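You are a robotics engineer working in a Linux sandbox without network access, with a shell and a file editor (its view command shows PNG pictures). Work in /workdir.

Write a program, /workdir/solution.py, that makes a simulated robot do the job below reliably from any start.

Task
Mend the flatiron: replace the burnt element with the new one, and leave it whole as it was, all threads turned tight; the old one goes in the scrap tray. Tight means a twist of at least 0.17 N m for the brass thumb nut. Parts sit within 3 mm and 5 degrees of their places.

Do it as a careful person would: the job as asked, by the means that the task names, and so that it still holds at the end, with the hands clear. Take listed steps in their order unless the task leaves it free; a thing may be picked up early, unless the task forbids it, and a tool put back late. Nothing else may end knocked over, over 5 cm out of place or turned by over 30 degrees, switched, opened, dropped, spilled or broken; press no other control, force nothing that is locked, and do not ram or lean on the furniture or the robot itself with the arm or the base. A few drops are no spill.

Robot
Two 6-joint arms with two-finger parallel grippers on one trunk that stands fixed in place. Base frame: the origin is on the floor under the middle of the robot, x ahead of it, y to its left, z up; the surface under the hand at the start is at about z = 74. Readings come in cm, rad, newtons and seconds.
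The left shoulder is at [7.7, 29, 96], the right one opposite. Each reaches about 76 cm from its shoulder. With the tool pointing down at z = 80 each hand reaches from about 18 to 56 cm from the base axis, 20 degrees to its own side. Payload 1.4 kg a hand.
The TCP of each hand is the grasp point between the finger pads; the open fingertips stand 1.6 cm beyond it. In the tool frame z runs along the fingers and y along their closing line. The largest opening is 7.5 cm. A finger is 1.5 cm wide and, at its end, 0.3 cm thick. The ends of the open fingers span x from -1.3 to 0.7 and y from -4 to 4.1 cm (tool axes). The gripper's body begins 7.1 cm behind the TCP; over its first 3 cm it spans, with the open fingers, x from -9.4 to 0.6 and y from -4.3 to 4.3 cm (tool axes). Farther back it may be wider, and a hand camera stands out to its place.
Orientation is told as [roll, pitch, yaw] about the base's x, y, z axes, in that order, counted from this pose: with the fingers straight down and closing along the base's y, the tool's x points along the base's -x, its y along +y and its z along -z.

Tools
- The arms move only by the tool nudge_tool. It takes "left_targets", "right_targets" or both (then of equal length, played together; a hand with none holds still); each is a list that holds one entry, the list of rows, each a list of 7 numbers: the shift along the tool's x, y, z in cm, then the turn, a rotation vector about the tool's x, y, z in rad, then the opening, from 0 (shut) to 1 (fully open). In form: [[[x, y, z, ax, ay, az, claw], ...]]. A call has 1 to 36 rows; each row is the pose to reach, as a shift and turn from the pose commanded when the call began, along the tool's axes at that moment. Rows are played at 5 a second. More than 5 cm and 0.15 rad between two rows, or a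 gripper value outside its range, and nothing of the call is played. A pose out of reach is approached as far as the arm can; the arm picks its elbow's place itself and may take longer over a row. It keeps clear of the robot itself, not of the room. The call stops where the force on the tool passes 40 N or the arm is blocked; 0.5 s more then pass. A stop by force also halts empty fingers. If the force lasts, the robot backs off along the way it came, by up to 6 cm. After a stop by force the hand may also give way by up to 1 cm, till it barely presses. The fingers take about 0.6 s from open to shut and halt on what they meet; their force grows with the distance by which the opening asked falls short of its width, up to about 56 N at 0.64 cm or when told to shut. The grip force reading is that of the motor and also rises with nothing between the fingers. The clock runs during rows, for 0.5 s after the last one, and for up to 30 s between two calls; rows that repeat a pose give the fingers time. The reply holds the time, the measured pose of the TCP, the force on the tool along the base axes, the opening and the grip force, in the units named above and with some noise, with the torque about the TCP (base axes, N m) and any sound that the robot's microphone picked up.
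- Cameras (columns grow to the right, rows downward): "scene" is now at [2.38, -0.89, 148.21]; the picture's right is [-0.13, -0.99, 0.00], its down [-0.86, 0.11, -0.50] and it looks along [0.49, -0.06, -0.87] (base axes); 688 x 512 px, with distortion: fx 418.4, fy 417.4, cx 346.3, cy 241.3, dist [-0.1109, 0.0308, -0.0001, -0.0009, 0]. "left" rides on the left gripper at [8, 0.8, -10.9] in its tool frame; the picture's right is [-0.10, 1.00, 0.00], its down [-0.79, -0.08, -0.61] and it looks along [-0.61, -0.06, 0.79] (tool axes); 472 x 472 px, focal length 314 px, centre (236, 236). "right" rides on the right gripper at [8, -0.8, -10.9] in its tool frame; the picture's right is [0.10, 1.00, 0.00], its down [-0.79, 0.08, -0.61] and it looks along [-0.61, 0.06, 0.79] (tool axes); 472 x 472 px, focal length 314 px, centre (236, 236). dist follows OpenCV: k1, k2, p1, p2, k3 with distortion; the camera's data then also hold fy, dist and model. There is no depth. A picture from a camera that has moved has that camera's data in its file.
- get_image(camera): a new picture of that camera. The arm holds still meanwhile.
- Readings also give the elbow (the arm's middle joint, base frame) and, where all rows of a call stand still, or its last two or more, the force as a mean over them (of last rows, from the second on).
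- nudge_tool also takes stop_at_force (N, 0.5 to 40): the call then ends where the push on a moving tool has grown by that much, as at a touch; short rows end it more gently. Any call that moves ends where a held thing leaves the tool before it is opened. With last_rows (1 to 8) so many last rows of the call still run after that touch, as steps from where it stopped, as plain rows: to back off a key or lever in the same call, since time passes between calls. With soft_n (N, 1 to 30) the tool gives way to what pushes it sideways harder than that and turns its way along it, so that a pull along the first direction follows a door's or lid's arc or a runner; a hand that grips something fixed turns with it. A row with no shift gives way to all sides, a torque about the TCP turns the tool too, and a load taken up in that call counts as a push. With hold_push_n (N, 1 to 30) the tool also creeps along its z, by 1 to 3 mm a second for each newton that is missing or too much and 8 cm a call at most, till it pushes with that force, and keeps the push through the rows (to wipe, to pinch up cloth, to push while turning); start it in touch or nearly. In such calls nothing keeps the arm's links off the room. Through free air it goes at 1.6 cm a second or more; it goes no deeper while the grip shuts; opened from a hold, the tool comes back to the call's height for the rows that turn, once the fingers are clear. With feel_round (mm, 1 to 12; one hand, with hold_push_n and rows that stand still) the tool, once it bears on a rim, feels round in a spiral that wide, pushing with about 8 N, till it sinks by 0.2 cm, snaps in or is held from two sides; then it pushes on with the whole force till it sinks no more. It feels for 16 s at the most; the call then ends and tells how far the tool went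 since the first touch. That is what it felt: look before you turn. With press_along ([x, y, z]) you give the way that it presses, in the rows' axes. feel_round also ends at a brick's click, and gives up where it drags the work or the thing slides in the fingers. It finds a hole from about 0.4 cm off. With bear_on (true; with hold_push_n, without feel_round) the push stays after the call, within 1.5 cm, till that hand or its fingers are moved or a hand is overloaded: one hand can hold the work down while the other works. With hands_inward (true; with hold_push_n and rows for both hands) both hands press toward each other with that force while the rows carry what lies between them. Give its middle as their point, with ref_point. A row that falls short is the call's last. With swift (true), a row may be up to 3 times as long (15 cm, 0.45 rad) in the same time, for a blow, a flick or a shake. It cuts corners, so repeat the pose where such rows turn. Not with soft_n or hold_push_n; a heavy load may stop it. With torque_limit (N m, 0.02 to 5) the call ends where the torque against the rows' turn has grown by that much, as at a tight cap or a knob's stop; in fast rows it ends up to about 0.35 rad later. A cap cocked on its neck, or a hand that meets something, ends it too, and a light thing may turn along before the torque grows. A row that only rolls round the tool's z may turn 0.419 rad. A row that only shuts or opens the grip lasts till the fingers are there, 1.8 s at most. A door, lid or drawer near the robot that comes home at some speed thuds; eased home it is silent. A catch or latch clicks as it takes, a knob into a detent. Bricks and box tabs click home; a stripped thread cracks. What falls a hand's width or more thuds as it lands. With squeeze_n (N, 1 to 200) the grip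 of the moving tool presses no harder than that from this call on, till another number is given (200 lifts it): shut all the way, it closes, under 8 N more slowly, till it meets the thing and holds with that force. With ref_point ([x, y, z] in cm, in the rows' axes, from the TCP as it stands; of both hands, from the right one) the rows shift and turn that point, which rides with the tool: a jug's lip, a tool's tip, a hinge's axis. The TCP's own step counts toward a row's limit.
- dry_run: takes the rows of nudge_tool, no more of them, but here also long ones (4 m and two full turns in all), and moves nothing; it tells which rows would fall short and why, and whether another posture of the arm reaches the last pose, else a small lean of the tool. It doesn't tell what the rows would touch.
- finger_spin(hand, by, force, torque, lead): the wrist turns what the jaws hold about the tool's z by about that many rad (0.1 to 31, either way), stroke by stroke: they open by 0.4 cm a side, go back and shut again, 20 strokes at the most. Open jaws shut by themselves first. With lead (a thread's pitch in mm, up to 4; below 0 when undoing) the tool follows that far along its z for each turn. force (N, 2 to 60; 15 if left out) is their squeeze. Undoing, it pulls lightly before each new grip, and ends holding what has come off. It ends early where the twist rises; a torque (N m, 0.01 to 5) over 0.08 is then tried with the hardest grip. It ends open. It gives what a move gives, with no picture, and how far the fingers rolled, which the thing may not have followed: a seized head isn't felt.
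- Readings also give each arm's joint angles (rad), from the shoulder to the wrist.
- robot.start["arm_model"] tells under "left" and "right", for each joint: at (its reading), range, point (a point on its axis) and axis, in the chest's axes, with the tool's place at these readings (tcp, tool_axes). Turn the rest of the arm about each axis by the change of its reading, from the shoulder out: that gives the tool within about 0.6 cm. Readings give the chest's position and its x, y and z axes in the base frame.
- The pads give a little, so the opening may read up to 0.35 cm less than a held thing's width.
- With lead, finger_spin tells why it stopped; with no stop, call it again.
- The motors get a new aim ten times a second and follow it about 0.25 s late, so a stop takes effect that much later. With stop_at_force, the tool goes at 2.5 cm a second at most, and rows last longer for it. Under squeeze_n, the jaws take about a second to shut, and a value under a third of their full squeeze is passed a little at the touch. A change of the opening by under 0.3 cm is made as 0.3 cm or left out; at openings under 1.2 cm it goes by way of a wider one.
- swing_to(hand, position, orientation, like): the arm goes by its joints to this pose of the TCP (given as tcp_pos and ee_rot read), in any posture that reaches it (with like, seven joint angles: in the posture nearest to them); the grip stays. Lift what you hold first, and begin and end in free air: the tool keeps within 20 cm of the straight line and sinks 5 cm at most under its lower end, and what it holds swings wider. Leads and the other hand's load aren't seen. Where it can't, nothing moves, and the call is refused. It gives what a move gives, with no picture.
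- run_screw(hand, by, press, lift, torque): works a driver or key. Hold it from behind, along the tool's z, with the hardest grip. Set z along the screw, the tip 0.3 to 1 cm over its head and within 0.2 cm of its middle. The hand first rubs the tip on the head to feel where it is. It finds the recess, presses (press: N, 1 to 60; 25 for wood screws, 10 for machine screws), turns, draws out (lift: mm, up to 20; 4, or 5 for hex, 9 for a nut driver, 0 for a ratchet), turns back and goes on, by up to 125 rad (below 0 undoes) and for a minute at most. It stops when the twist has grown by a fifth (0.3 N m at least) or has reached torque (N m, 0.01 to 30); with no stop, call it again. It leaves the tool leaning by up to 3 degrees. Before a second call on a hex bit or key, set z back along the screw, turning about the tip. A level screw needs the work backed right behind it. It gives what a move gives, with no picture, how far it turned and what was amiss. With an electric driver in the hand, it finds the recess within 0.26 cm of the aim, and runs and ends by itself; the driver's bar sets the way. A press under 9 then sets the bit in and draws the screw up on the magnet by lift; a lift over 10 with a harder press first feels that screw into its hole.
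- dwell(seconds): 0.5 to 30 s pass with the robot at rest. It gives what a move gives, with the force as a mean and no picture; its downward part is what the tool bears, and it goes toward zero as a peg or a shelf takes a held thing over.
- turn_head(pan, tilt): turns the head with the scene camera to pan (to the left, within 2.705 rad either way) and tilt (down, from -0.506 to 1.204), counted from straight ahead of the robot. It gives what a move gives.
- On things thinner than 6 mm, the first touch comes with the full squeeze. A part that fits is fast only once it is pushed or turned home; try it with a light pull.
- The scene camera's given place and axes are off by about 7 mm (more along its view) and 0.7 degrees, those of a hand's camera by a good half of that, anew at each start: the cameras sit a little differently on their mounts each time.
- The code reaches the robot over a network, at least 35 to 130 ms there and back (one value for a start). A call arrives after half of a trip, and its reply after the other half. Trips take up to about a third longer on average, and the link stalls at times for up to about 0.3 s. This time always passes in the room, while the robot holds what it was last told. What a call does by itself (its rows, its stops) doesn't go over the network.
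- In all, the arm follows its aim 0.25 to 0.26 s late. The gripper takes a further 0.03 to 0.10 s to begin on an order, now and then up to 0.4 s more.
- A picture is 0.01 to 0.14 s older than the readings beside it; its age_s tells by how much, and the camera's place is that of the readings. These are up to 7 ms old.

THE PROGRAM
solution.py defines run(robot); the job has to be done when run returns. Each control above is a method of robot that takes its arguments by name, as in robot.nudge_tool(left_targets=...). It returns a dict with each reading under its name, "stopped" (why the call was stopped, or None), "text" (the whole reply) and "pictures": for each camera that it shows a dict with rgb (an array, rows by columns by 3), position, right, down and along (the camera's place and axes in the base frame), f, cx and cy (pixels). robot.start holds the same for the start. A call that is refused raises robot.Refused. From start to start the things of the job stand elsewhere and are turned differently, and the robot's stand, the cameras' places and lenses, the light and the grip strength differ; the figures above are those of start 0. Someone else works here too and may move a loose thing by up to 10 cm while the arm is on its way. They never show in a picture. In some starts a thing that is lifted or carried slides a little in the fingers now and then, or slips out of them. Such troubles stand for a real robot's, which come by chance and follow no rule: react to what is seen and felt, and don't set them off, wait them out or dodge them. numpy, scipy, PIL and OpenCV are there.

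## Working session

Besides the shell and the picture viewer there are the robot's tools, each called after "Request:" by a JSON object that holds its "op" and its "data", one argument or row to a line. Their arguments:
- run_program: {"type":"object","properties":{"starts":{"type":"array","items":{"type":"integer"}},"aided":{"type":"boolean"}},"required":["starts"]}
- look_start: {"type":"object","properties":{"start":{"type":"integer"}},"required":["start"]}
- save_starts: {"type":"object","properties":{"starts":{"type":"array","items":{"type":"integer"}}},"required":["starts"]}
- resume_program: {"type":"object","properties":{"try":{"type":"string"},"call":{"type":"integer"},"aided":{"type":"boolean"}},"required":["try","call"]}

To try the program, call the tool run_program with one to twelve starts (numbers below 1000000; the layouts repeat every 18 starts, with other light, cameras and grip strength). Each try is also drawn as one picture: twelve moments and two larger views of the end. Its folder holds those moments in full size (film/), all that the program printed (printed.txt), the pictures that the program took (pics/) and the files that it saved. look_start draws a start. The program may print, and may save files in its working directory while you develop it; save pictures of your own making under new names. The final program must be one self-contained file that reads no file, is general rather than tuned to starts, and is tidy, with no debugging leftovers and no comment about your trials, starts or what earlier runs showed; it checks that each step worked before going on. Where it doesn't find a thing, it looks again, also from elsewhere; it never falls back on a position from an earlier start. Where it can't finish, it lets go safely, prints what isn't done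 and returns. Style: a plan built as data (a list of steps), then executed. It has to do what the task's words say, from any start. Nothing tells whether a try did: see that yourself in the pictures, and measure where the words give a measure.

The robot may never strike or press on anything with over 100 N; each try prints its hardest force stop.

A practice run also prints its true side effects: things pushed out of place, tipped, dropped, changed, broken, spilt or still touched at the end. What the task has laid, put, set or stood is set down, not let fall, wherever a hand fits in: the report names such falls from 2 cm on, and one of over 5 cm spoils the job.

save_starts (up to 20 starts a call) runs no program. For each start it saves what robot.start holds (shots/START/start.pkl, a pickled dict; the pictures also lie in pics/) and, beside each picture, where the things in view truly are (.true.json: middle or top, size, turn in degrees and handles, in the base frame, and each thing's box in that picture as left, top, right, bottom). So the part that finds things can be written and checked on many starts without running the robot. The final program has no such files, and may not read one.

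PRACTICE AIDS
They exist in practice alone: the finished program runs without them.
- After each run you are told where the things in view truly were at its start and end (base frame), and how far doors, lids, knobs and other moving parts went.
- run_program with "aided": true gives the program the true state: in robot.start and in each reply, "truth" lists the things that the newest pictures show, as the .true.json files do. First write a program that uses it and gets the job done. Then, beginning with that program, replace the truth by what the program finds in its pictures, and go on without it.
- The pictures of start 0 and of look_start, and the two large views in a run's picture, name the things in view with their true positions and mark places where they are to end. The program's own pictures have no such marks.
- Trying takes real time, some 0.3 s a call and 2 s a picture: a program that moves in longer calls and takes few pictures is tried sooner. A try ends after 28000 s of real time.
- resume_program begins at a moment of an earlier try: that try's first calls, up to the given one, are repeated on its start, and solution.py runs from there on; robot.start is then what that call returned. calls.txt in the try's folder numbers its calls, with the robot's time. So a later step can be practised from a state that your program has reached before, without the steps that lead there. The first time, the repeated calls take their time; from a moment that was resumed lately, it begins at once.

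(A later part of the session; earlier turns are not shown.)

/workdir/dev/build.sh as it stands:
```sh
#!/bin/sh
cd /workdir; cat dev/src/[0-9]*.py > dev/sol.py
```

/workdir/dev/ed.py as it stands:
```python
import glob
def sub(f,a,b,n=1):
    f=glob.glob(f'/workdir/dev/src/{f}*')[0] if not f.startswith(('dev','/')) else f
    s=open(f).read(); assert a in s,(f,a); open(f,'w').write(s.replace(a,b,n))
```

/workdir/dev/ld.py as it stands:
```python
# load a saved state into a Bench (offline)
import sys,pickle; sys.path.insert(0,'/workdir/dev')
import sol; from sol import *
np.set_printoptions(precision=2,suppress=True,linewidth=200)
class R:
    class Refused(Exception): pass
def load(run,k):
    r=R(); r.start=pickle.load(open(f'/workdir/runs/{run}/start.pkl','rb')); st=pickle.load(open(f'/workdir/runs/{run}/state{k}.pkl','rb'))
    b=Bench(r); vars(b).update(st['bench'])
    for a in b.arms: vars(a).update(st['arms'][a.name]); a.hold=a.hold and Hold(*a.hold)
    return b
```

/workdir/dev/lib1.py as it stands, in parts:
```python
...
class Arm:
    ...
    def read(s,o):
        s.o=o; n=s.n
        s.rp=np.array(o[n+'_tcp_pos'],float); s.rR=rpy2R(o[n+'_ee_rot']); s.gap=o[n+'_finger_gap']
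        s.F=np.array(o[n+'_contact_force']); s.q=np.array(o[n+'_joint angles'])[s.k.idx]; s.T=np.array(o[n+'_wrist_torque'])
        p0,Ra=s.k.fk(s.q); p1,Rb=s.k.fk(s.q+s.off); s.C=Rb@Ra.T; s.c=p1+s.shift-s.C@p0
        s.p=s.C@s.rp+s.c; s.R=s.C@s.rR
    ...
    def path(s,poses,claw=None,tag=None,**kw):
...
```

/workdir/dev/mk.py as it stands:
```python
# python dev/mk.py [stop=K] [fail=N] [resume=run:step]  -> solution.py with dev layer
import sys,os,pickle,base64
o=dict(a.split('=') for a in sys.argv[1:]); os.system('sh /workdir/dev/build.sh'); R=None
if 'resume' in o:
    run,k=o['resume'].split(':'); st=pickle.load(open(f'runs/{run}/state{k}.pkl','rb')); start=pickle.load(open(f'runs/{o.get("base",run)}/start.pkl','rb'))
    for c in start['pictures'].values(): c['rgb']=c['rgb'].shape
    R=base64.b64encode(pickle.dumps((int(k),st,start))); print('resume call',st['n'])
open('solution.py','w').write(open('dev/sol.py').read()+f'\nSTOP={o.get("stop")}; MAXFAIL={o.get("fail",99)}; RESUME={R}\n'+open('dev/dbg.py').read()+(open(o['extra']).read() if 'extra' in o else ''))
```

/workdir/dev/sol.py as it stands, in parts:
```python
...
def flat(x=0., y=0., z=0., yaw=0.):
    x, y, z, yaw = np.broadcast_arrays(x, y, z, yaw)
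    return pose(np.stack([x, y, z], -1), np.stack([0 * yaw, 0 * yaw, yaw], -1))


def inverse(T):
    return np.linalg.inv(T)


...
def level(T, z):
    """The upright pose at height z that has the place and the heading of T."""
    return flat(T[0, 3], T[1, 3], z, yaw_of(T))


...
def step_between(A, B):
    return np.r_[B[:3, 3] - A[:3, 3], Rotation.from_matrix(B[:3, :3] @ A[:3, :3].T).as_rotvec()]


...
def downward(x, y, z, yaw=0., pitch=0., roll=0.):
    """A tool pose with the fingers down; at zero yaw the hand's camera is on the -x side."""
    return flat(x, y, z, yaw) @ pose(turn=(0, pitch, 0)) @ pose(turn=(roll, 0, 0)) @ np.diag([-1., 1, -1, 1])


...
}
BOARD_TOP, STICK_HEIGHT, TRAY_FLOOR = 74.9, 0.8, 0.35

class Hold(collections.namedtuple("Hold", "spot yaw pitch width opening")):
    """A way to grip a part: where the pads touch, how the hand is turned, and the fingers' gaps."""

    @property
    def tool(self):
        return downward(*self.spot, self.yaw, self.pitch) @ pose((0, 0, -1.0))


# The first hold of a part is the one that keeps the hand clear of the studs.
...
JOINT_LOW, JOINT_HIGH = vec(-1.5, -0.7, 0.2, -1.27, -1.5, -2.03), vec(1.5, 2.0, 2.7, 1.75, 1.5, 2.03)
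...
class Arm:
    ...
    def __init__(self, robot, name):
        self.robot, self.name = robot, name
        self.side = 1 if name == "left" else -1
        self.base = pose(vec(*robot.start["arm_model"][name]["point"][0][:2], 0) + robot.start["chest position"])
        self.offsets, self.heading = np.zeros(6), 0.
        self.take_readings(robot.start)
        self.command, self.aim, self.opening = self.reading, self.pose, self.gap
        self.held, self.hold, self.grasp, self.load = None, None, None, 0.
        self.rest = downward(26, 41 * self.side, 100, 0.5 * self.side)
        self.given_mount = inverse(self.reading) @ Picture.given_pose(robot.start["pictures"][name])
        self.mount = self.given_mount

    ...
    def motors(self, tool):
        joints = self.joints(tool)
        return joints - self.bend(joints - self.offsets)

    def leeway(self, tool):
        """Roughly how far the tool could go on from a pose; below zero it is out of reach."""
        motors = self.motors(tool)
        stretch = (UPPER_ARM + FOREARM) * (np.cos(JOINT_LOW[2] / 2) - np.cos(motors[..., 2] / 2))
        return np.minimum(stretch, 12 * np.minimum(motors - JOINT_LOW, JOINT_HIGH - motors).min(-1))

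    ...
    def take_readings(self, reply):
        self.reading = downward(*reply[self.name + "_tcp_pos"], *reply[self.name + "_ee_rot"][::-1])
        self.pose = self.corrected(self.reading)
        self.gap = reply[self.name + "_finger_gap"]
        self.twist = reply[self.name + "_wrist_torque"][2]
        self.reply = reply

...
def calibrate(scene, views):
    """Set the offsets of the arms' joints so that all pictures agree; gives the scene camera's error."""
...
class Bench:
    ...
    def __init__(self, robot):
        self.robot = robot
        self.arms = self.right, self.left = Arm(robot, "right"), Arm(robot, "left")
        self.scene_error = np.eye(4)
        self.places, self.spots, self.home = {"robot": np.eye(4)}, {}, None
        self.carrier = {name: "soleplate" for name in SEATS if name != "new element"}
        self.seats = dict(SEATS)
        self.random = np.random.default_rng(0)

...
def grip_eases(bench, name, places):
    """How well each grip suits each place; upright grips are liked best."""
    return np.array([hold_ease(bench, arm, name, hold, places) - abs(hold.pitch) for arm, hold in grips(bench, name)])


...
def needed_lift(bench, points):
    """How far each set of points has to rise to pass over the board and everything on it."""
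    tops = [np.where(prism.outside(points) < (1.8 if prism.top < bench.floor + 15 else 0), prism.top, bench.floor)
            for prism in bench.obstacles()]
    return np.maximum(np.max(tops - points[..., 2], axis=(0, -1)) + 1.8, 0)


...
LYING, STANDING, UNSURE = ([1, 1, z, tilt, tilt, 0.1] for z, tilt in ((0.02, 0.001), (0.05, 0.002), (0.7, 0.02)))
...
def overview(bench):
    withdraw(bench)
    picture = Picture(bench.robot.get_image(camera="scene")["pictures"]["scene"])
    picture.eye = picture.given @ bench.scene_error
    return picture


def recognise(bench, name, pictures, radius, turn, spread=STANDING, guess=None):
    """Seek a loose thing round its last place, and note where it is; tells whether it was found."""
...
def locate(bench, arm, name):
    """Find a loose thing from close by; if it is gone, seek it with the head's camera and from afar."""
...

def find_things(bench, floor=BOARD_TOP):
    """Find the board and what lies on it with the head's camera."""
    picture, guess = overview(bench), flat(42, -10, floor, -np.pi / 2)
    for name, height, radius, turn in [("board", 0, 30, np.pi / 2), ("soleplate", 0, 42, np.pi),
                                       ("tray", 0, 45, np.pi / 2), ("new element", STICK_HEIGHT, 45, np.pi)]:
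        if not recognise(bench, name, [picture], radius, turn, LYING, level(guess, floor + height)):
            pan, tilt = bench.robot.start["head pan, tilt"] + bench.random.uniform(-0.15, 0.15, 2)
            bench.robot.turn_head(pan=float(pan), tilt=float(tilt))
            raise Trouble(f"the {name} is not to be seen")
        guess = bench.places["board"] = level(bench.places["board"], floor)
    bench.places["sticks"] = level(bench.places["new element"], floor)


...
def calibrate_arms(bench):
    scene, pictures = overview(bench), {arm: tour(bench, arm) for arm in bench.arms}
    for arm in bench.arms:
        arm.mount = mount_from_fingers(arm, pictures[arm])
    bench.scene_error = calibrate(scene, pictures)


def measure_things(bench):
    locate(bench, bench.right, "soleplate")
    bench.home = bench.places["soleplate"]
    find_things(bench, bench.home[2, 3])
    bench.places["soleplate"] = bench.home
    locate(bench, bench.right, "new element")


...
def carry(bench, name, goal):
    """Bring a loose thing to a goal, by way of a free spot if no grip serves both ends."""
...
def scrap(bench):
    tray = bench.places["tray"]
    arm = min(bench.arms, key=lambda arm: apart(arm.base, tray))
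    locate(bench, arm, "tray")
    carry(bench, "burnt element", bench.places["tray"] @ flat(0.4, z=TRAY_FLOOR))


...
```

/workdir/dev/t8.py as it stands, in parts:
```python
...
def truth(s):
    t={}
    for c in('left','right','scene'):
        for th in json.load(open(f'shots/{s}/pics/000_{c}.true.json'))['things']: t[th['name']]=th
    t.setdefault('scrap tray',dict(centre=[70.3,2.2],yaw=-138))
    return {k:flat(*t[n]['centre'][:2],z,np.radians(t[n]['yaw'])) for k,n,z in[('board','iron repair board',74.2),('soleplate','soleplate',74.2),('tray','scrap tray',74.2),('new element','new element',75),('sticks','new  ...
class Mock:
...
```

```bash
cd /workdir && cat > /tmp/a.py <<'EOF'
import sys; sys.path.insert(0,'/workdir/dev')
from ld import *
b=load('017_start14',3); a=b.right
print(a.motors(a.rest), np.degrees(a.offsets), JOINT_LOW, JOINT_HIGH)
print(b.robot.start['arm_model']['right']['range'])
for r in ('017_start0','017_start8','017_start14'):
    b=load(r,3)
    for a in b.arms: print(r,a.name,np.degrees(a.offsets),a.base[:3,3], a.leeway(a.rest))
    print(step_between(np.eye(4),b.scene_error)*[1,1,1,57,57,57])
EOF
python /tmp/a.py; grep -E "SEE sole" -A1 runs/017_start0/log.txt runs/017_start8/log.txt | cut -c1-150
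```

```text
[-0.48  0.02  1.47  1.76  0.01  0.08] [ 0.46  0.98 -0.8  -6.   -0.48 -2.9 ] [-1.5  -0.7   0.2  -1.27 -1.5  -2.03] [1.5  2.   2.7  1.75 1.5  2.03]
[[-2.58309, 3.01942], [-1.53589, 2.05949], [0.0, 0.0], [0.03491, 3.05433], [-1.53589, 1.53589], [0.03491, 3.10669], [-2.05949, 2.05949]]
017_start0 right [ 0.87  1.69 -0.26  0.03  1.36 -0.3 ] [  5.88 -29.87  96.4 ] 1.5720135169233513
017_start0 left [-0.1   1.39  0.24  2.04 -1.81  4.3 ] [ 6.36 29.94 96.31] 1.9581824127515546
[ 0.12  0.55  0.5  -0.84  0.33 -0.14]
017_start8 right [-0.39  1.18 -0.03  1.38 -1.37 -0.48] [  6.49 -30.08  96.3 ] 1.8097371744723176
017_start8 left [-0.25  0.96 -0.31 -0.69 -0.87 -2.17] [ 5.46 30.38 96.32] 1.3823602611908123
[ 0.3   0.26  0.55 -0.35  0.28  0.18]
017_start14 right [ 0.46  0.98 -0.8  -6.   -0.48 -2.9 ] [  4.87 -30.46  95.6 ] -0.09496652886570267
017_start14 left [ 1.17  1.77 -0.35 -0.82  2.21 -5.88] [ 6.68 30.42 96.2 ] 1.293942781272933
[-0.26 -0.42  0.04  0.33  0.22 -0.46]
runs/017_start0/log.txt:   5    6.5 SEE soleplate True [41.71 -4.28 74.91 y-91.7 t[ 0. -0.]] d [41.71 -4.28 74.91][ -0.    0.  -91.7] score [0.72 0.66
runs/017_start0/log.txt-   5    6.5       T soleplate [40.8, -5.1, 80.9] -92.0 0 [74.9, 86.9]
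--
runs/017_start0/log.txt:  86  127.1 SEE soleplate True [40.11 -4.81 73.87 y-91.3 t[ 1.4 -0.2]] d [-1.61 -0.52 -1.04][0.2 1.4 0.3] score [0.66 0.56 0.5
runs/017_start0/log.txt-  86  127.1       T soleplate [40.8, -5.1, 80.9] -92.0 0 [74.9, 86.9]
--
runs/017_start0/log.txt:  88  130.9 SEE soleplate True [40.31 -4.68 73.88 y-91.4 t[ 0. -0.]] d [0.2  0.13 0.01][-0.2 -1.4 -0.1] score [0.69 0.62 0.57]
runs/017_start0/log.txt-  88  130.9       T soleplate [40.8, -5.1, 80.9] -92.0 0 [74.9, 86.9]
--
runs/017_start0/log.txt:  97  161.3 SEE soleplate True [40.14 -4.90 73.85 y-91.3 t[ 1.2 -0.1]] d [ 0.03 -0.09 -0.02][-0.1 -0.2 -0. ] score [0.64 0.53 
runs/017_start0/log.txt-  97  161.3       T soleplate [40.8, -5.1, 80.9] -92.0 0 [74.9, 86.9]
--
runs/017_start0/log.txt: 121  189.7 SEE soleplate True [26.99 -16.66 74.29 y-110.5 t[ 1.3 -0. ]] d [-0.22  0.08 -0.1 ][-0.5  2.   0.2] score [0.66 0.4
runs/017_start0/log.txt- 121  189.7       T soleplate [27.7, -16.7, 80.9] -111.0 0 [74.9, 86.9]
--
runs/017_start0/log.txt: 124  193.4 SEE soleplate True [27.07 -16.72 74.22 y-110.7 t[1.4 0. ]] d [ 0.08 -0.05 -0.07][-0.1  0.  -0.3] score [0.51 0.38 
runs/017_start0/log.txt- 124  193.4       T soleplate [27.7, -16.7, 80.9] -111.0 0 [74.9, 86.9]
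--
runs/017_start8/log.txt:   5    6.7 SEE soleplate True [45.82 3.31 74.91 y-97.8 t[ 0. -0.]] d [45.82  3.31 74.91][ -0.    0.  -97.8] score [0.67 0.57 
runs/017_start8/log.txt-   5    6.7       T soleplate [45.9, 2.5, 80.9] -98.0 0 [74.9, 86.9]
--
runs/017_start8/log.txt:  86  123.8 SEE soleplate True [45.05 2.68 74.13 y-98.3 t[ 1.  -0.3]] d [-0.77 -0.63 -0.78][ 0.3  1.  -0.4] score [0.76 0.61 0
runs/017_start8/log.txt-  86  123.8       T soleplate [45.9, 2.5, 80.9] -98.0 0 [74.9, 86.9]
--
runs/017_start8/log.txt:  88  127.8 SEE soleplate True [45.43 2.62 74.14 y-98.1 t[ 0. -0.]] d [ 0.37 -0.05  0.01][-0.3 -0.9  0.1] score [0.66 0.56 0.5
runs/017_start8/log.txt-  88  127.8       T soleplate [45.9, 2.5, 80.9] -98.0 0 [74.9, 86.9]
--
runs/017_start8/log.txt:  97  161.7 SEE soleplate True [45.06 2.68 74.26 y-98.5 t[ 0.9 -0.4]] d [0.01 0.   0.13][ 0.1 -0.1 -0.2] score [0.59 0.44 0.43
runs/017_start8/log.txt-  97  161.7       T soleplate [45.9, 2.5, 80.9] -98.0 0 [74.9, 86.9]
--
runs/017_start8/log.txt: 125  196.1 SEE soleplate True [27.48 -34.31 74.42 y-139.9 t[ 0.8 -0.3]] d [-0.14  0.06 -0.04][0.2 0.3 0.4] score [0.58 0.42 0
runs/017_start8/log.txt- 125  196.1       T soleplate [28.6, -34.5, 80.9] -140.0 0 [74.9, 86.9]
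--
runs/017_start8/log.txt: 128  200.9 SEE soleplate True [27.52 -34.27 74.39 y-139.9 t[ 0.8 -0.3]] d [ 0.03  0.04 -0.02][ 0. -0.  0.] score [0.41 0.34 0
runs/017_start8/log.txt- 128  200.9       T soleplate [28.6, -34.5, 80.9] -140.0 0 [74.9, 86.9]
```

```bash
cd /workdir && cat > /tmp/e.py <<'EOF'
import sys; sys.path.insert(0,'/workdir/dev')
from ed import sub
sub('40','downward(26, 41 * self.side, 100, 0.5 * self.side)','downward(27, 42 * self.side, 100, 0.5 * self.side, -0.17)')
sub('50','self.scene_error = np.eye(4)','self.scene_error, self.levelling = np.eye(4), np.eye(4)')
sub('60','picture.eye = picture.given @ bench.scene_error','picture.eye = bench.levelling @ picture.given @ bench.scene_error')
sub('60','''def find_things(bench, floor=BOARD_TOP):
    """Find the board and what lies on it with the head's camera."""
    picture, guess = overview(bench), flat(42, -10, floor, -np.pi / 2)
''','''def find_things(bench):
    """Find the board and what lies on it with the head's camera."""
    picture, guess = overview(bench), flat(42, -10, FLOOR, -np.pi / 2)
''')
sub('60','''        if not recognise(bench, name, [picture], radius, turn, LYING, level(guess, floor + height)):
''','''        ranges = [(bench.places[name], 4, 0.1)] if name in bench.places else []
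        if not any(recognise(bench, name, [picture], *extent, LYING, level(middle, FLOOR + height))
                   for middle, *extent in [*ranges, (guess, radius, turn)]):
''')
sub('60','level(bench.places["board"], floor)','level(bench.places["board"], FLOOR)')
sub('60','level(bench.places["new element"], floor)','level(bench.places["new element"], FLOOR)')
sub('60','''    locate(bench, bench.right, "soleplate")
    bench.home = bench.places["soleplate"]
    find_things(bench, bench.home[2, 3])
''','''    """The iron stands level on the board, so it tells how the calibrated frame has to be set straight."""
    locate(bench, bench.right, "soleplate")
    bench.home = level(bench.places["soleplate"], FLOOR)
    shift = bench.home @ inverse(bench.places["soleplate"])
    bench.levelling = shift @ bench.levelling
    for arm in bench.arms:
        arm.base, arm.pose, arm.aim = shift @ arm.base, shift @ arm.pose, shift @ arm.aim
    find_things(bench)
''')
sub('50','''    @property
    def floor(self):
        return self.places["board"][2, 3]

''','')
import glob
for f in glob.glob('/workdir/dev/src/*.py'):
    s=open(f).read(); open(f,'w').write(s.replace('bench.floor','FLOOR').replace('BOARD_TOP','FLOOR'))
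sub('80','''    carry(bench, "burnt element", bench.places["tray"] @ flat(0.4, z=TRAY_FLOOR))
''','''    goals = bench.places["tray"] @ flat(yaw=[0, np.pi]) @ flat(0.2, z=TRAY_FLOOR)
    here, *ends = grip_eases(bench, "burnt element", np.array([bench.places["burnt element"], *goals])).T
    carry(bench, "burnt element", goals[np.argmax(np.max(ends, 1) + np.minimum(ends, here).max(1).clip(0) / 2)])
''')
sub('60','''    bench.scene_error = calibrate(scene, pictures)
''','''    bench.scene_error = calibrate(scene, pictures)
    for arm in bench.arms:
        arm.take_readings(arm.reply)
        arm.aim = arm.pose
''')
s=open('/workdir/dev/t8.py').read().replace('74.2','74.9').replace("'new element',75)","'new element',75.7)"); open('/workdir/dev/t8.py','w').write(s)
EOF
python /tmp/e.py && sh dev/build.sh && export OMP_NUM_THREADS=1 && (python dev/t8.py 14 0 1 2 3 4 5 6 7 > /tmp/m1 2>&1 & python dev/t8.py 8 9 10 11 12 13 15 16 17 > /tmp/m2 2>&1; wait; cat /tmp/m1 /tmp/m2 | sed 's/\(fron\|rear\):r[-0-9./]* *//g' | cut -c1-220)
```

```text
14 974 675 arr 16s 16 1.4 [132, 555, 754, 89] iron [ 31.  -16.1] -90 sole:r3.1/-0.25 burn:r3.1/-0.5 burn:r0.0/-0.7 sole:r3.1/-0.25
0 946 648 arr 2s 1 2.3 [297, 750, 905, 150] iron [ 27.1 -34.5] -115 sole:r3.1/-0.25 burn:l0.0/0 sole:r3.1/-0.25
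1 945 644 arr 2s 1 2.5 [300, 843, 892, 124] iron [ 30.4 -39. ] -91 sole:r3.1/0 burn:l0.0/0 sole:r3.1/0
2 937 650 arr 2s 1 2.3 [297, 748, 910, 154] iron [ 29.8 -27.5] -123 sole:r3.1/-0.25 burn:l-1.6/-0.25 sole:r3.1/-0.25
3 947 648 arr 3s 2 2.3 [272, 858, 1042, 142] iron [ 34.5 -29.3] -109 sole:r3.1/-0.25 burn:l1.6/-0.5 sole:r3.1/-0.25
4 942 649 arr 3s 2 2.1 [300, 818, 1029, 200] iron [ 27.5 -13.8] -116 sole:r3.1/-0.25 burn:l3.1/0 sole:r3.1/-0.25
5 956 661 arr 18s 16 1.9 [218, 913, 1090, 116] iron [ 36.6 -32.3] -118 sole:r3.1/0 burn:r3.1/-0.5 burn:l1.6/-0.5 sole:r3.1/0
6 956 661 arr 4s 3 2.5 [300, 916, 958, 129] iron [ 33.3 -23.9] -108 sole:r3.1/0 burn:r0.0/0 burn:l0.0/0 sole:r3.1/0
7 990 679 arr 19s 16 1.9 [207, 921, 1078, 153] iron [ 37.4 -27. ] -118 sole:r3.1/-0.25 new :r1.6/-0.25 burn:r3.1/-0.5 burn:l1.6/-0.5 sole:r3.1/-0.25
8 963 650 arr 11s 10 2.0 [248, 773, 984, 217] iron [ 34.5 -33.8] -95 sole:r3.1/-0.5 burn:l0.0/0 sole:r3.1/-0.5
9 923 648 arr 3s 2 2.2 [288, 772, 850, 150] iron [ 26.1 -20.7] -95 sole:r3.1/0 burn:l0.0/0 sole:r3.1/0
10 938 645 arr 2s 1 2.5 [300, 677, 774, 135] iron [ 26.2 -43.9] -116 sole:r3.1/0 burn:l3.1/0 sole:r3.1/0
11 955 663 arr 1s 1 2.5 [300, 753, 811, 107] iron [ 29.5 -27.5] -120 sole:r3.1/0 burn:r0.0/0.5 burn:l0.0/0.5 sole:r3.1/0
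12 943 646 arr 3s 2 2.3 [292, 827, 1029, 137] iron [ 29.9 -38.9] -91 sole:r3.1/0 burn:l-1.6/-0.5 sole:r3.1/0
13 921 644 arr 2s 1 2.5 [286, 806, 919, 126] iron [ 28.3 -16.5] -110 sole:r3.1/0 burn:r0.0/-0.5 sole:r3.1/0
15 941 647 arr 3s 2 2.5 [282, 828, 1036, 202] iron [ 31.  -23.5] -109 sole:r3.1/-0.5 burn:l1.6/-0.7 sole:r3.1/-0.5
16 930 646 arr 3s 1 2.5 [285, 856, 895, 158] iron [ 31.1 -29.7] -125 sole:r3.1/0 burn:l3.1/0 sole:r3.1/0
17 393 255 arr 18s 16 1.2 [98, 882, 1131, 120] iron [ 39.6 -26.8] -114 sole:r3.1/-0.25 !! take off the cover: the right hand has no free way
```

```bash
cd /workdir && python dev/mk.py fail=5
```

```text
(no output)
```

Request:
{"op": "run_program", "data": {
  "starts": [0,1,2,3,4,5,6,7,8,9,10,14],
  "aided": true
}}

```text
start 0: the simulator could not run this start; take another

start 1: the program ran to its end; ended at 714 s after 480 calls; force stops 0; side effects: none; picture: runs/018_start1/film.png
truly, at the start (base frame, cm): soleplate middle [35.2, -12.1, 80.9], turned -50.0 degrees; new element middle [51.2, -46.2, 76.6], turned -87.0 degrees; chrome cover middle [35.2, -12.1, 78.0], turned -50.0 degrees; red heat knob middle [34.6, -11.4, 80.9], turned -50.0 degrees; black iron handle middle [34.4, -11.2, 82.9], turned -50.0 degrees; brass thumb nut middle [31.5, -7.8, 86.3], turned -50.0 degrees; brass thumb nut middle [37.6, -15.0, 86.3], turned -50.0 degrees; scrap top [46.9, 12.9, 75.3], turned -87.0 degrees; iron repair board middle [39.5, -16.5, 74.8], turned -87.0 degrees; scrap tray middle [46.9, 12.9, 76.3], turned -87.0 degrees; iron leaflet middle [65.2, -15.1, 87.3], turned -87.0 degrees
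truly, at the end (base frame, cm): soleplate middle [31.1, -21.2, 80.9], turned -124.0 degrees; new element middle [51.3, -25.8, 76.7], turned -66.0 degrees; pressure plate middle [36.5, -3.0, 76.0], turned -13.0 degrees; thermostat middle [34.6, -2.6, 78.1], turned -13.0 degrees; chrome cover middle [33.8, -52.6, 77.2], turned -171.0 degrees; red heat knob middle [31.4, 9.6, 75.5], turned 170.0 degrees; black iron handle middle [40.9, -32.7, 77.5], turned -118.0 degrees; brass thumb nut middle [30.9, -39.0, 75.7], turned -4.0 degrees; brass thumb nut middle [45.3, -21.7, 75.7], turned -3.0 degrees; burnt element middle [35.3, -2.8, 75.8], turned -13.0 degrees; scrap top [46.9, 12.9, 75.3], turned -87.0 degrees; iron repair board middle [39.5, -16.5, 74.8], turned -87.0 degrees; scrap tray middle [46.9, 12.9, 76.3], turned -87.0 degrees
Couldn't put on the new element: the right hand has no free way.
Couldn't put on the new element: the right hand has no free way.
Couldn't put on the new element: the new element has been moved.
Couldn't put on the new element: no hand can move the new element.
Not done: put on the new element; free the plate; put on the plate; put on the cover; put on the knob; put on the handle; tighten the front nut; tighten the rear nut; scrap the burnt element; put the iron back; inspect the iron; draw the hands back.

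start 2: the simulator could not run this start; take another

start 3: the program did not end by itself; ended at 35 s after 20 calls; force stops 0; side effects: none; picture: runs/018_start3/film.png
truly, at the start (base frame, cm): soleplate middle [41.1, -1.8, 80.9], turned -86.0 degrees; new element middle [55.8, -37.3, 76.6], turned -87.0 degrees; chrome cover middle [41.1, -1.8, 78.0], turned -86.0 degrees; red heat knob middle [41.0, -0.9, 80.9], turned -86.0 degrees; black iron handle middle [41.0, -0.6, 82.9], turned -86.0 degrees; brass thumb nut middle [40.7, 3.8, 86.3], turned -86.0 degrees; brass thumb nut middle [41.3, -5.6, 86.3], turned -86.0 degrees; scrap top [51.9, 21.9, 75.3], turned -87.0 degrees; iron repair board middle [44.3, -7.5, 74.8], turned -87.0 degrees; scrap tray middle [51.9, 21.9, 76.3], turned -87.0 degrees
truly, at the end (base frame, cm): soleplate middle [41.1, -1.8, 80.9], turned -86.0 degrees; new element middle [55.8, -37.3, 76.6], turned -87.0 degrees; chrome cover middle [41.1, -1.8, 78.0], turned -86.0 degrees; red heat knob middle [41.0, -0.9, 80.9], turned -86.0 degrees; black iron handle middle [41.0, -0.6, 82.9], turned -86.0 degrees; brass thumb nut middle [40.7, 3.8, 86.3], turned -86.0 degrees; brass thumb nut middle [41.3, -5.6, 86.3], turned -86.0 degrees; scrap top [51.9, 21.9, 75.3], turned -87.0 degrees; iron leaflet middle [70.0, -6.3, 87.3], turned -87.0 degrees; iron repair board middle [44.3, -7.5, 74.8], turned -87.0 degrees; scrap tray middle [51.9, 21.9, 76.3], turned -87.0 degrees

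start 4: the program ran to its end; ended at 782 s after 573 calls; force stops 0; side effects: di weight is still touched; picture: runs/018_start4/film.png
truly, at the start (base frame, cm): soleplate middle [43.9, -1.7, 80.9], turned -73.0 degrees; new element middle [49.1, -36.6, 76.6], turned -88.0 degrees; chrome cover middle [43.9, -1.7, 78.0], turned -73.0 degrees; red heat knob middle [43.6, -0.8, 80.9], turned -73.0 degrees; black iron handle middle [43.5, -0.6, 82.9], turned -73.0 degrees; brass thumb nut middle [42.2, 3.7, 86.3], turned -73.0 degrees; brass thumb nut middle [45.0, -5.3, 86.3], turned -73.0 degrees; scrap top [45.8, 22.6, 75.3], turned -88.0 degrees; iron repair board middle [37.9, -6.7, 74.8], turned -88.0 degrees; scrap tray middle [45.8, 22.6, 76.3], turned -88.0 degrees; iron leaflet middle [63.6, -5.7, 87.3], turned -88.0 degrees
truly, at the end (base frame, cm): soleplate middle [27.7, -33.7, 80.9], turned -112.0 degrees; new element middle [27.8, -33.6, 76.6], turned -111.0 degrees; pressure plate middle [27.3, -34.7, 83.6], turned -111.0 degrees; thermostat middle [28.0, -32.8, 85.7], turned -111.0 degrees; chrome cover middle [32.1, 10.2, 77.2], turned -43.0 degrees; red heat knob middle [31.5, 10.7, 80.1], turned -44.0 degrees; black iron handle middle [31.4, 11.0, 82.1], turned -43.0 degrees; brass thumb nut middle [45.0, 0.6, 75.7], turned -113.0 degrees; brass thumb nut middle [27.8, -13.6, 75.7], turned -55.0 degrees; burnt element middle [36.6, -6.3, 75.8], turned -22.0 degrees; scrap top [45.8, 22.6, 75.3], turned -88.0 degrees; iron repair board middle [37.9, -6.7, 74.8], turned -88.0 degrees; scrap tray middle [45.8, 22.6, 76.3], turned -88.0 degrees; iron leaflet middle [64.1, -5.8, 87.3], turned -87.0 degrees
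Couldn't bring the iron within reach: the right arm was stopped: stopped in row 5 (right hand): the held thing left the tool; the commanded pose is now the measured one.
Couldn't bring the iron within reach: the soleplate has been moved.
Couldn't take off the handle: the right arm was stopped: stopped in row 1 (right hand): the held thing left the tool; the commanded pose is now the measured one.
Couldn't take off the knob: the knob has slipped.
Couldn't put on the new element: the right hand has no free way.
Couldn't put on the plate: the plate doesn't come to rest in its place.
dev stop at put on the plate

start 5: the program ran to its end; ended at 582 s after 393 calls; force stops 0; side effects: di cover is still touched; picture: runs/018_start5/film.png
truly, at the start (base frame, cm): soleplate middle [42.3, -11.0, 80.9], turned -93.0 degrees; new element middle [57.0, -47.4, 76.6], turned -93.0 degrees; chrome cover middle [42.3, -11.0, 78.0], turned -93.0 degrees; red heat knob middle [42.4, -10.1, 80.9], turned -93.0 degrees; black iron handle middle [42.4, -9.8, 82.9], turned -93.0 degrees; brass thumb nut middle [42.6, -5.4, 86.3], turned -93.0 degrees; brass thumb nut middle [42.1, -14.8, 86.3], turned -93.0 degrees; scrap top [59.0, 11.9, 75.3], turned -93.0 degrees; iron repair board middle [48.5, -16.7, 74.8], turned -93.0 degrees; scrap tray middle [59.0, 11.9, 76.3], turned -93.0 degrees
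truly, at the end (base frame, cm): soleplate middle [34.7, -25.9, 80.9], turned -117.0 degrees; new element middle [57.0, -47.4, 76.6], turned -93.0 degrees; pressure plate middle [34.3, -26.8, 76.8], turned -117.0 degrees; thermostat middle [35.1, -25.1, 78.9], turned -117.0 degrees; chrome cover middle [50.6, -14.1, 77.6], turned -54.0 degrees; red heat knob middle [53.0, -33.9, 75.5], turned -94.0 degrees; black iron handle middle [45.5, -27.6, 77.5], turned -115.0 degrees; brass thumb nut middle [46.9, -39.3, 75.7], turned -143.0 degrees; brass thumb nut middle [33.2, -53.7, 75.7], turned -101.0 degrees; burnt element middle [34.8, -25.8, 76.6], turned -117.0 degrees; scrap top [59.0, 11.9, 75.3], turned -93.0 degrees; iron repair board middle [48.5, -16.7, 74.8], turned -93.0 degrees; iron leaflet middle [74.2, -17.9, 87.3], turned -93.0 degrees; scrap tray middle [59.0, 11.9, 76.3], turned -93.0 degrees
Couldn't undo the front nut: the front nut doesn't come to rest in its place.
Couldn't undo the rear nut: the rear nut doesn't come to rest in its place.
Couldn't draw back: the rear nut doesn't come to rest in its place.
Couldn't take off the handle: the handle doesn't come to rest in its place.
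Couldn't draw back: the handle doesn't come to rest in its place.
Couldn't take off the knob: the knob doesn't come to rest in its place.
Couldn't draw back: the knob doesn't come to rest in its place.
Couldn't take off the cover: the cover doesn't come to rest in its place.
Couldn't draw back: the cover doesn't come to rest in its place.
Couldn't take off the plate: the right hand has no free way.
dev stop at take off the plate

start 6: the program ran to its end; ended at 753 s after 456 calls; force stops 0; side effects: none; picture: runs/018_start6/film.png
truly, at the start (base frame, cm): soleplate middle [42.1, -13.1, 80.9], turned -45.0 degrees; new element middle [54.9, -47.5, 76.6], turned -88.0 degrees; chrome cover middle [42.1, -13.1, 78.0], turned -45.0 degrees; red heat knob middle [41.5, -12.4, 80.9], turned -45.0 degrees; black iron handle middle [41.3, -12.2, 82.9], turned -45.0 degrees; brass thumb nut middle [38.1, -9.1, 86.3], turned -45.0 degrees; brass thumb nut middle [44.8, -15.7, 86.3], turned -45.0 degrees; scrap top [51.6, 11.7, 75.3], turned -88.0 degrees; iron repair board middle [43.7, -17.6, 74.8], turned -88.0 degrees; scrap tray middle [51.6, 11.7, 76.3], turned -88.0 degrees; iron leaflet middle [69.4, -16.6, 87.3], turned -88.0 degrees
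truly, at the end (base frame, cm): soleplate middle [32.1, -23.7, 80.9], turned -113.0 degrees; new element middle [48.4, -8.6, 76.7], turned -39.0 degrees; pressure plate middle [34.0, -46.4, 76.0], turned -109.0 degrees; thermostat middle [34.6, -44.5, 78.1], turned -109.0 degrees; chrome cover middle [33.1, 0.9, 77.2], turned -114.0 degrees; red heat knob middle [49.8, -16.7, 75.5], turned -76.0 degrees; black iron handle middle [48.2, -24.9, 77.5], turned -162.0 degrees; brass thumb nut middle [42.0, -55.5, 75.7], turned -44.0 degrees; brass thumb nut middle [41.3, -7.0, 75.7], turned -43.0 degrees; burnt element middle [34.4, -45.2, 75.8], turned -109.0 degrees; scrap top [51.6, 11.7, 75.3], turned -88.0 degrees; iron repair board middle [43.7, -17.6, 74.8], turned -88.0 degrees
Couldn't find the things: the board is not to be seen.
Couldn't find the things: the board is not to be seen.
Couldn't take off the knob: the knob doesn't come to rest in its place.
Couldn't put on the new element: the right hand has no free way.
Couldn't put on the new element: the new element has been moved.
Couldn't put on the new element: no hand can move the new element.
dev stop at put on the new element

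start 7: the simulator could not run this start; take another

start 8: the program ran to its end; ended at 895 s after 543 calls; force stops 0; side effects: di thermostat on the floor; di burnt is still touched; picture: runs/018_start8/film.png
truly, at the start (base frame, cm): soleplate middle [45.9, 2.5, 80.9], turned -98.0 degrees; new element middle [47.0, -32.7, 76.6], turned -94.0 degrees; chrome cover middle [45.9, 2.5, 78.0], turned -98.0 degrees; red heat knob middle [46.1, 3.4, 80.9], turned -98.0 degrees; black iron handle middle [46.1, 3.6, 82.9], turned -98.0 degrees; brass thumb nut middle [46.7, 8.0, 86.3], turned -98.0 degrees; brass thumb nut middle [45.4, -1.3, 86.3], turned -98.0 degrees; scrap top [50.6, 26.5, 75.3], turned -94.0 degrees; iron repair board middle [39.3, -1.7, 74.8], turned -94.0 degrees; scrap tray middle [50.6, 26.5, 76.3], turned -94.0 degrees; iron leaflet middle [65.0, -3.7, 87.3], turned -94.0 degrees
truly, at the end (base frame, cm): soleplate middle [29.8, -17.7, 87.0], turned 143.0 degrees; new element middle [33.2, -15.9, 75.9], turned -116.0 degrees; pressure plate middle [31.1, -19.4, 84.6], turned 148.0 degrees; chrome cover middle [30.7, -40.9, 77.2], turned -173.0 degrees; red heat knob middle [48.3, -17.4, 75.5], turned -67.0 degrees; black iron handle middle [43.1, -3.8, 77.5], turned -172.0 degrees; brass thumb nut middle [43.1, -11.4, 75.7], turned -170.0 degrees; brass thumb nut middle [29.2, -7.7, 75.7], turned -2.0 degrees; burnt element middle [31.5, -19.8, 85.6], turned 145.0 degrees; scrap top [50.6, 26.5, 75.3], turned -94.0 degrees; iron repair board middle [39.3, -1.8, 74.8], turned -94.0 degrees; scrap tray middle [50.6, 26.5, 76.3], turned -94.0 degrees; iron leaflet middle [65.0, -3.7, 87.3], turned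 -94.0 degrees
Couldn't take off the plate: the right arm was stopped: stopped in row 3 (right hand): the held thing left the tool; the commanded pose is now the measured one.
Couldn't take off the burnt element: the burnt element doesn't come to rest in its place.
Couldn't draw back: the burnt element doesn't come to rest in its place.
Couldn't put on the new element: the right hand has no free way.
Couldn't draw back: the new element doesn't come to rest in its place.
Couldn't put on the new element: the right hand has no free way.
Couldn't put on the new element: the new element has been moved.
Couldn't put on the new element: the soleplate is not to be seen.
dev stop at put on the new element

start 9: the program ran to its end; ended at 804 s after 478 calls; force stops 0; side effects: none; picture: runs/018_start9/film.png
truly, at the start (base frame, cm): soleplate middle [40.5, -9.9, 80.9], turned -89.0 degrees; new element middle [46.7, -46.4, 76.6], turned -87.0 degrees; chrome cover middle [40.5, -9.9, 78.0], turned -89.0 degrees; red heat knob middle [40.5, -9.0, 80.9], turned -89.0 degrees; black iron handle middle [40.5, -8.7, 82.9], turned -89.0 degrees; brass thumb nut middle [40.4, -4.3, 86.3], turned -89.0 degrees; brass thumb nut middle [40.6, -13.7, 86.3], turned -89.0 degrees; scrap top [42.7, 12.8, 75.3], turned -87.0 degrees; iron repair board middle [35.2, -16.6, 74.8], turned -87.0 degrees; scrap tray middle [42.7, 12.8, 76.3], turned -87.0 degrees; iron leaflet middle [60.9, -15.4, 87.3], turned -87.0 degrees
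truly, at the end (base frame, cm): soleplate middle [26.3, -25.7, 80.9], turned -92.0 degrees; new element middle [46.7, -46.4, 76.6], turned -87.0 degrees; thermostat middle [26.2, -24.8, 78.9], turned -92.0 degrees; chrome cover middle [26.3, -25.7, 78.0], turned -92.0 degrees; red heat knob middle [27.7, 11.1, 75.5], turned -71.0 degrees; black iron handle middle [41.5, -27.6, 77.5], turned -141.0 degrees; brass thumb nut middle [38.4, -19.5, 75.7], turned 48.0 degrees; brass thumb nut middle [45.3, -14.8, 75.7], turned 61.0 degrees; scrap top [42.7, 12.8, 75.3], turned -87.0 degrees; iron repair board middle [35.2, -16.6, 74.8], turned -87.0 degrees; iron leaflet middle [60.9, -15.4, 87.3], turned -87.0 degrees; scrap tray middle [42.7, 12.8, 76.3], turned -87.0 degrees
Couldn't undo the front nut: the front nut doesn't come to rest in its place.
Couldn't take off the cover: the right arm was stopped: stopped in row 3 (right hand): the held thing left the tool; the commanded pose is now the measured one.
Couldn't take off the plate: the soleplate is not to be seen.
Couldn't take off the plate: the soleplate is not to be seen.
Couldn't take off the plate: the soleplate is not to be seen.
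Couldn't take off the plate: the soleplate is not to be seen.
dev stop at take off the plate

start 10: the program ran to its end; ended at 721 s after 537 calls; force stops 0; side effects: none; picture: runs/018_start10/film.png
truly, at the start (base frame, cm): soleplate middle [39.9, -13.1, 80.9], turned -82.0 degrees; new element middle [43.5, -48.7, 76.6], turned -90.0 degrees; chrome cover middle [39.9, -13.1, 78.0], turned -82.0 degrees; red heat knob middle [39.8, -12.2, 80.9], turned -82.0 degrees; black iron handle middle [39.7, -12.0, 82.9], turned -82.0 degrees; brass thumb nut middle [39.1, -7.6, 86.3], turned -82.0 degrees; brass thumb nut middle [40.4, -16.9, 86.3], turned -82.0 degrees; scrap top [42.4, 10.6, 75.3], turned -90.0 degrees; iron repair board middle [33.4, -18.4, 74.8], turned -90.0 degrees; scrap tray middle [42.4, 10.6, 76.3], turned -90.0 degrees; iron leaflet middle [59.1, -18.4, 87.3], turned -90.0 degrees
truly, at the end (base frame, cm): soleplate middle [31.7, -20.7, 80.9], turned -165.0 degrees; new element middle [35.8, -31.0, 77.0], turned 161.0 degrees; pressure plate middle [25.8, -50.8, 76.0], turned -121.0 degrees; thermostat middle [26.8, -49.1, 78.1], turned -121.0 degrees; chrome cover middle [24.5, -8.0, 77.2], turned -105.0 degrees; red heat knob middle [33.9, -33.9, 75.5], turned -76.0 degrees; black iron handle middle [40.5, -7.7, 77.5], turned 166.0 degrees; brass thumb nut middle [29.8, 5.6, 75.7], turned -39.0 degrees; brass thumb nut middle [29.2, 14.2, 75.7], turned -162.0 degrees; burnt element middle [26.4, -49.8, 75.8], turned -121.0 degrees; scrap top [42.4, 10.6, 75.3], turned -90.0 degrees; iron repair board middle [33.4, -18.4, 74.8], turned -90.0 degrees; scrap tray middle [42.4, 10.6, 76.3], turned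 -90.0 degrees; iron leaflet middle [60.4, -18.3, 87.3], turned -88.0 degrees
Couldn't put on the new element: the right hand has no free way.
Couldn't put on the new element: the right hand has no free way.
Couldn't put on the new element: the right hand has no free way.
Couldn't put on the new element: the right hand has no free way.
Not done: put on the new element; free the plate; put on the plate; put on the cover; put on the knob; put on the handle; tighten the front nut; tighten the rear nut; scrap the burnt element; put the iron back; inspect the iron; draw the hands back.

start 14: the simulator could not run this start; take another
```

```bash
cd /workdir; free -m; cat /sys/fs/cgroup/memory.events 2>/dev/null; cat /sys/fs/cgroup/memory.peak 2>/dev/null; dmesg 2>/dev/null | tail -5; ls -d runs/018*; for s in 0 2 3 7 14; do echo == $s; tail -n 2 runs/018_start$s/log.txt | cut -c1-200; cat runs/018_start$s/printed.txt | tail -3; done; grep -h END runs/018*/log.txt; df -h /workdir | tail -1
```

```text
               total        used        free      shared  buff/cache   available
Mem:            3984         290        3776          13          84        3694
Swap:              0           0           0
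runs/018_start0
runs/018_start1
runs/018_start10
runs/018_start14
runs/018_start2
runs/018_start3
runs/018_start4
runs/018_start5
runs/018_start6
runs/018_start7
runs/018_start8
runs/018_start9
== 0
   5    6.4 SEE tray True [44.46 21.39 74.89 y-90.4 t[0. 0.]] d [44.46 21.39 74.89][ -0.    0.  -90.4] score [0.92 0.84 0.81] share [0.7  0.77 0.94 0.95] view [1. 1. 1. 1.] 1.4s o0005_see_tray
   5    6.4       T scrap tray [43.5, 20.1, 76.3] -91.0 0 [74.9, 77.7]
== 2
   5    6.4 SEE tray True [41.02 21.96 74.91 y-88.4 t[-0.  0.]] d [41.02 21.96 74.91][  0.   -0.  -88.4] score [0.95 0.85 0.83] share [0.67 0.71 0.74 0.66] view [1. 1. 1. 1.] 1.5s o0005_see_tray
   5    6.4       T scrap tray [42.3, 20.9, 76.3] -89.0 0 [74.9, 77.7]
== 3
  17   32.5    r carry_out/calibrate_arms/tour/snapshot 1 [45.08 -26.33 96.45 y-125.3 t[25.4 24.1]] lag [-0.15  0.12  0.03][-0.1 -0.1 -0. ] F [-1.3, 0.0, -0.5] tw -0.02 g 7.5 0.2
  19   34.4    r un/carry_out/calibrate_arms/tour/swing 6 [52.31 -13.81 96.33 y-101.3 t[28.8  7.6]] lag [ 0.23 -0.23  0.2 ][ 0.4 -0.1 -0.1] F [-0.4, -0.4, -0.5] tw -0.03 g 7.5 0.1
== 7
   5    7.0       T soleplate [49.0, -13.1, 80.9] -85.0 0 [74.9, 86.9]
   5    7.0 SEE tray True [56.97 11.16 74.90 y-89.6 t[-0.  0.]] d [56.97 11.16 74.9 ][  0.   -0.  -89.6] score [0.92 0.8  0.76] share [0.69 0.64 0.64 0.7 ] view [1. 1. 1. 1.] 1.5s o0005_see_tray
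== 14
   5    6.2       T soleplate [42.7, -3.7, 80.9] -140.0 0 [74.9, 86.9]
   5    6.2 SEE tray True [69.66 3.13 74.90 y-137.9 t[0. 0.]] d [69.66  3.13 74.9 ][  -0.    -0.  -137.9] score [0.91 0.83 0.79] share [0.8  0.79 0.81 0.81] view [1. 1. 1. 1.] 1.5s o0005_see_tray
 480  713.7 END 1965
 537  721.4 END 1964
 573  782.0 END 2183
 393  581.5 END 1751
 456  753.0 END 2121
 543  894.8 END 2637
 478  804.0 END 2097
/dev/vda        252G  3.8G   78G   5% /
```

```bash
cd /workdir
grep -E "STEP|TROUBLE" runs/018_start4/log.txt | cut -c1-150
```

```text
   0    0.0 STEP 0 clear the head's view 0
   4    6.2 STEP 1 find the things 6
   5    6.2 STEP 2 calibrate the arms 534
  80  117.1 STEP 3 measure the things 671
  94  154.1 STEP 4 share out the board 705
  94  154.1 STEP 5 bring the iron within reach 708
 115  184.8 TROUBLE the right arm was stopped: stopped in row 5 (right hand): the held thing left the tool; the commanded pose is now the measured one
 128  201.5 TROUBLE the soleplate has been moved
 160  242.4 STEP 6 undo the front nut 918
 238  363.6 STEP 7 undo the rear nut 1260
 317  483.2 STEP 8 take off the handle 1600
 329  498.3 TROUBLE the right arm was stopped: stopped in row 1 (right hand): the held thing left the tool; the commanded pose is now the measured one
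 334  505.6 STEP 9 take off the knob 1626
 346  520.1 TROUBLE the knob has slipped
 351  527.5 STEP 10 take off the cover 1653
 379  562.9 STEP 11 take off the plate 1737
 409  602.1 STEP 12 take off the burnt element 1845
 409  602.1 STEP 13 put on the new element 1845
 433  626.3 TROUBLE the right hand has no free way
 520  721.3 STEP 14 free the plate 2029
 536  738.9 STEP 15 put on the plate 2062
 573  782.0 TROUBLE the plate doesn't come to rest in its place
```

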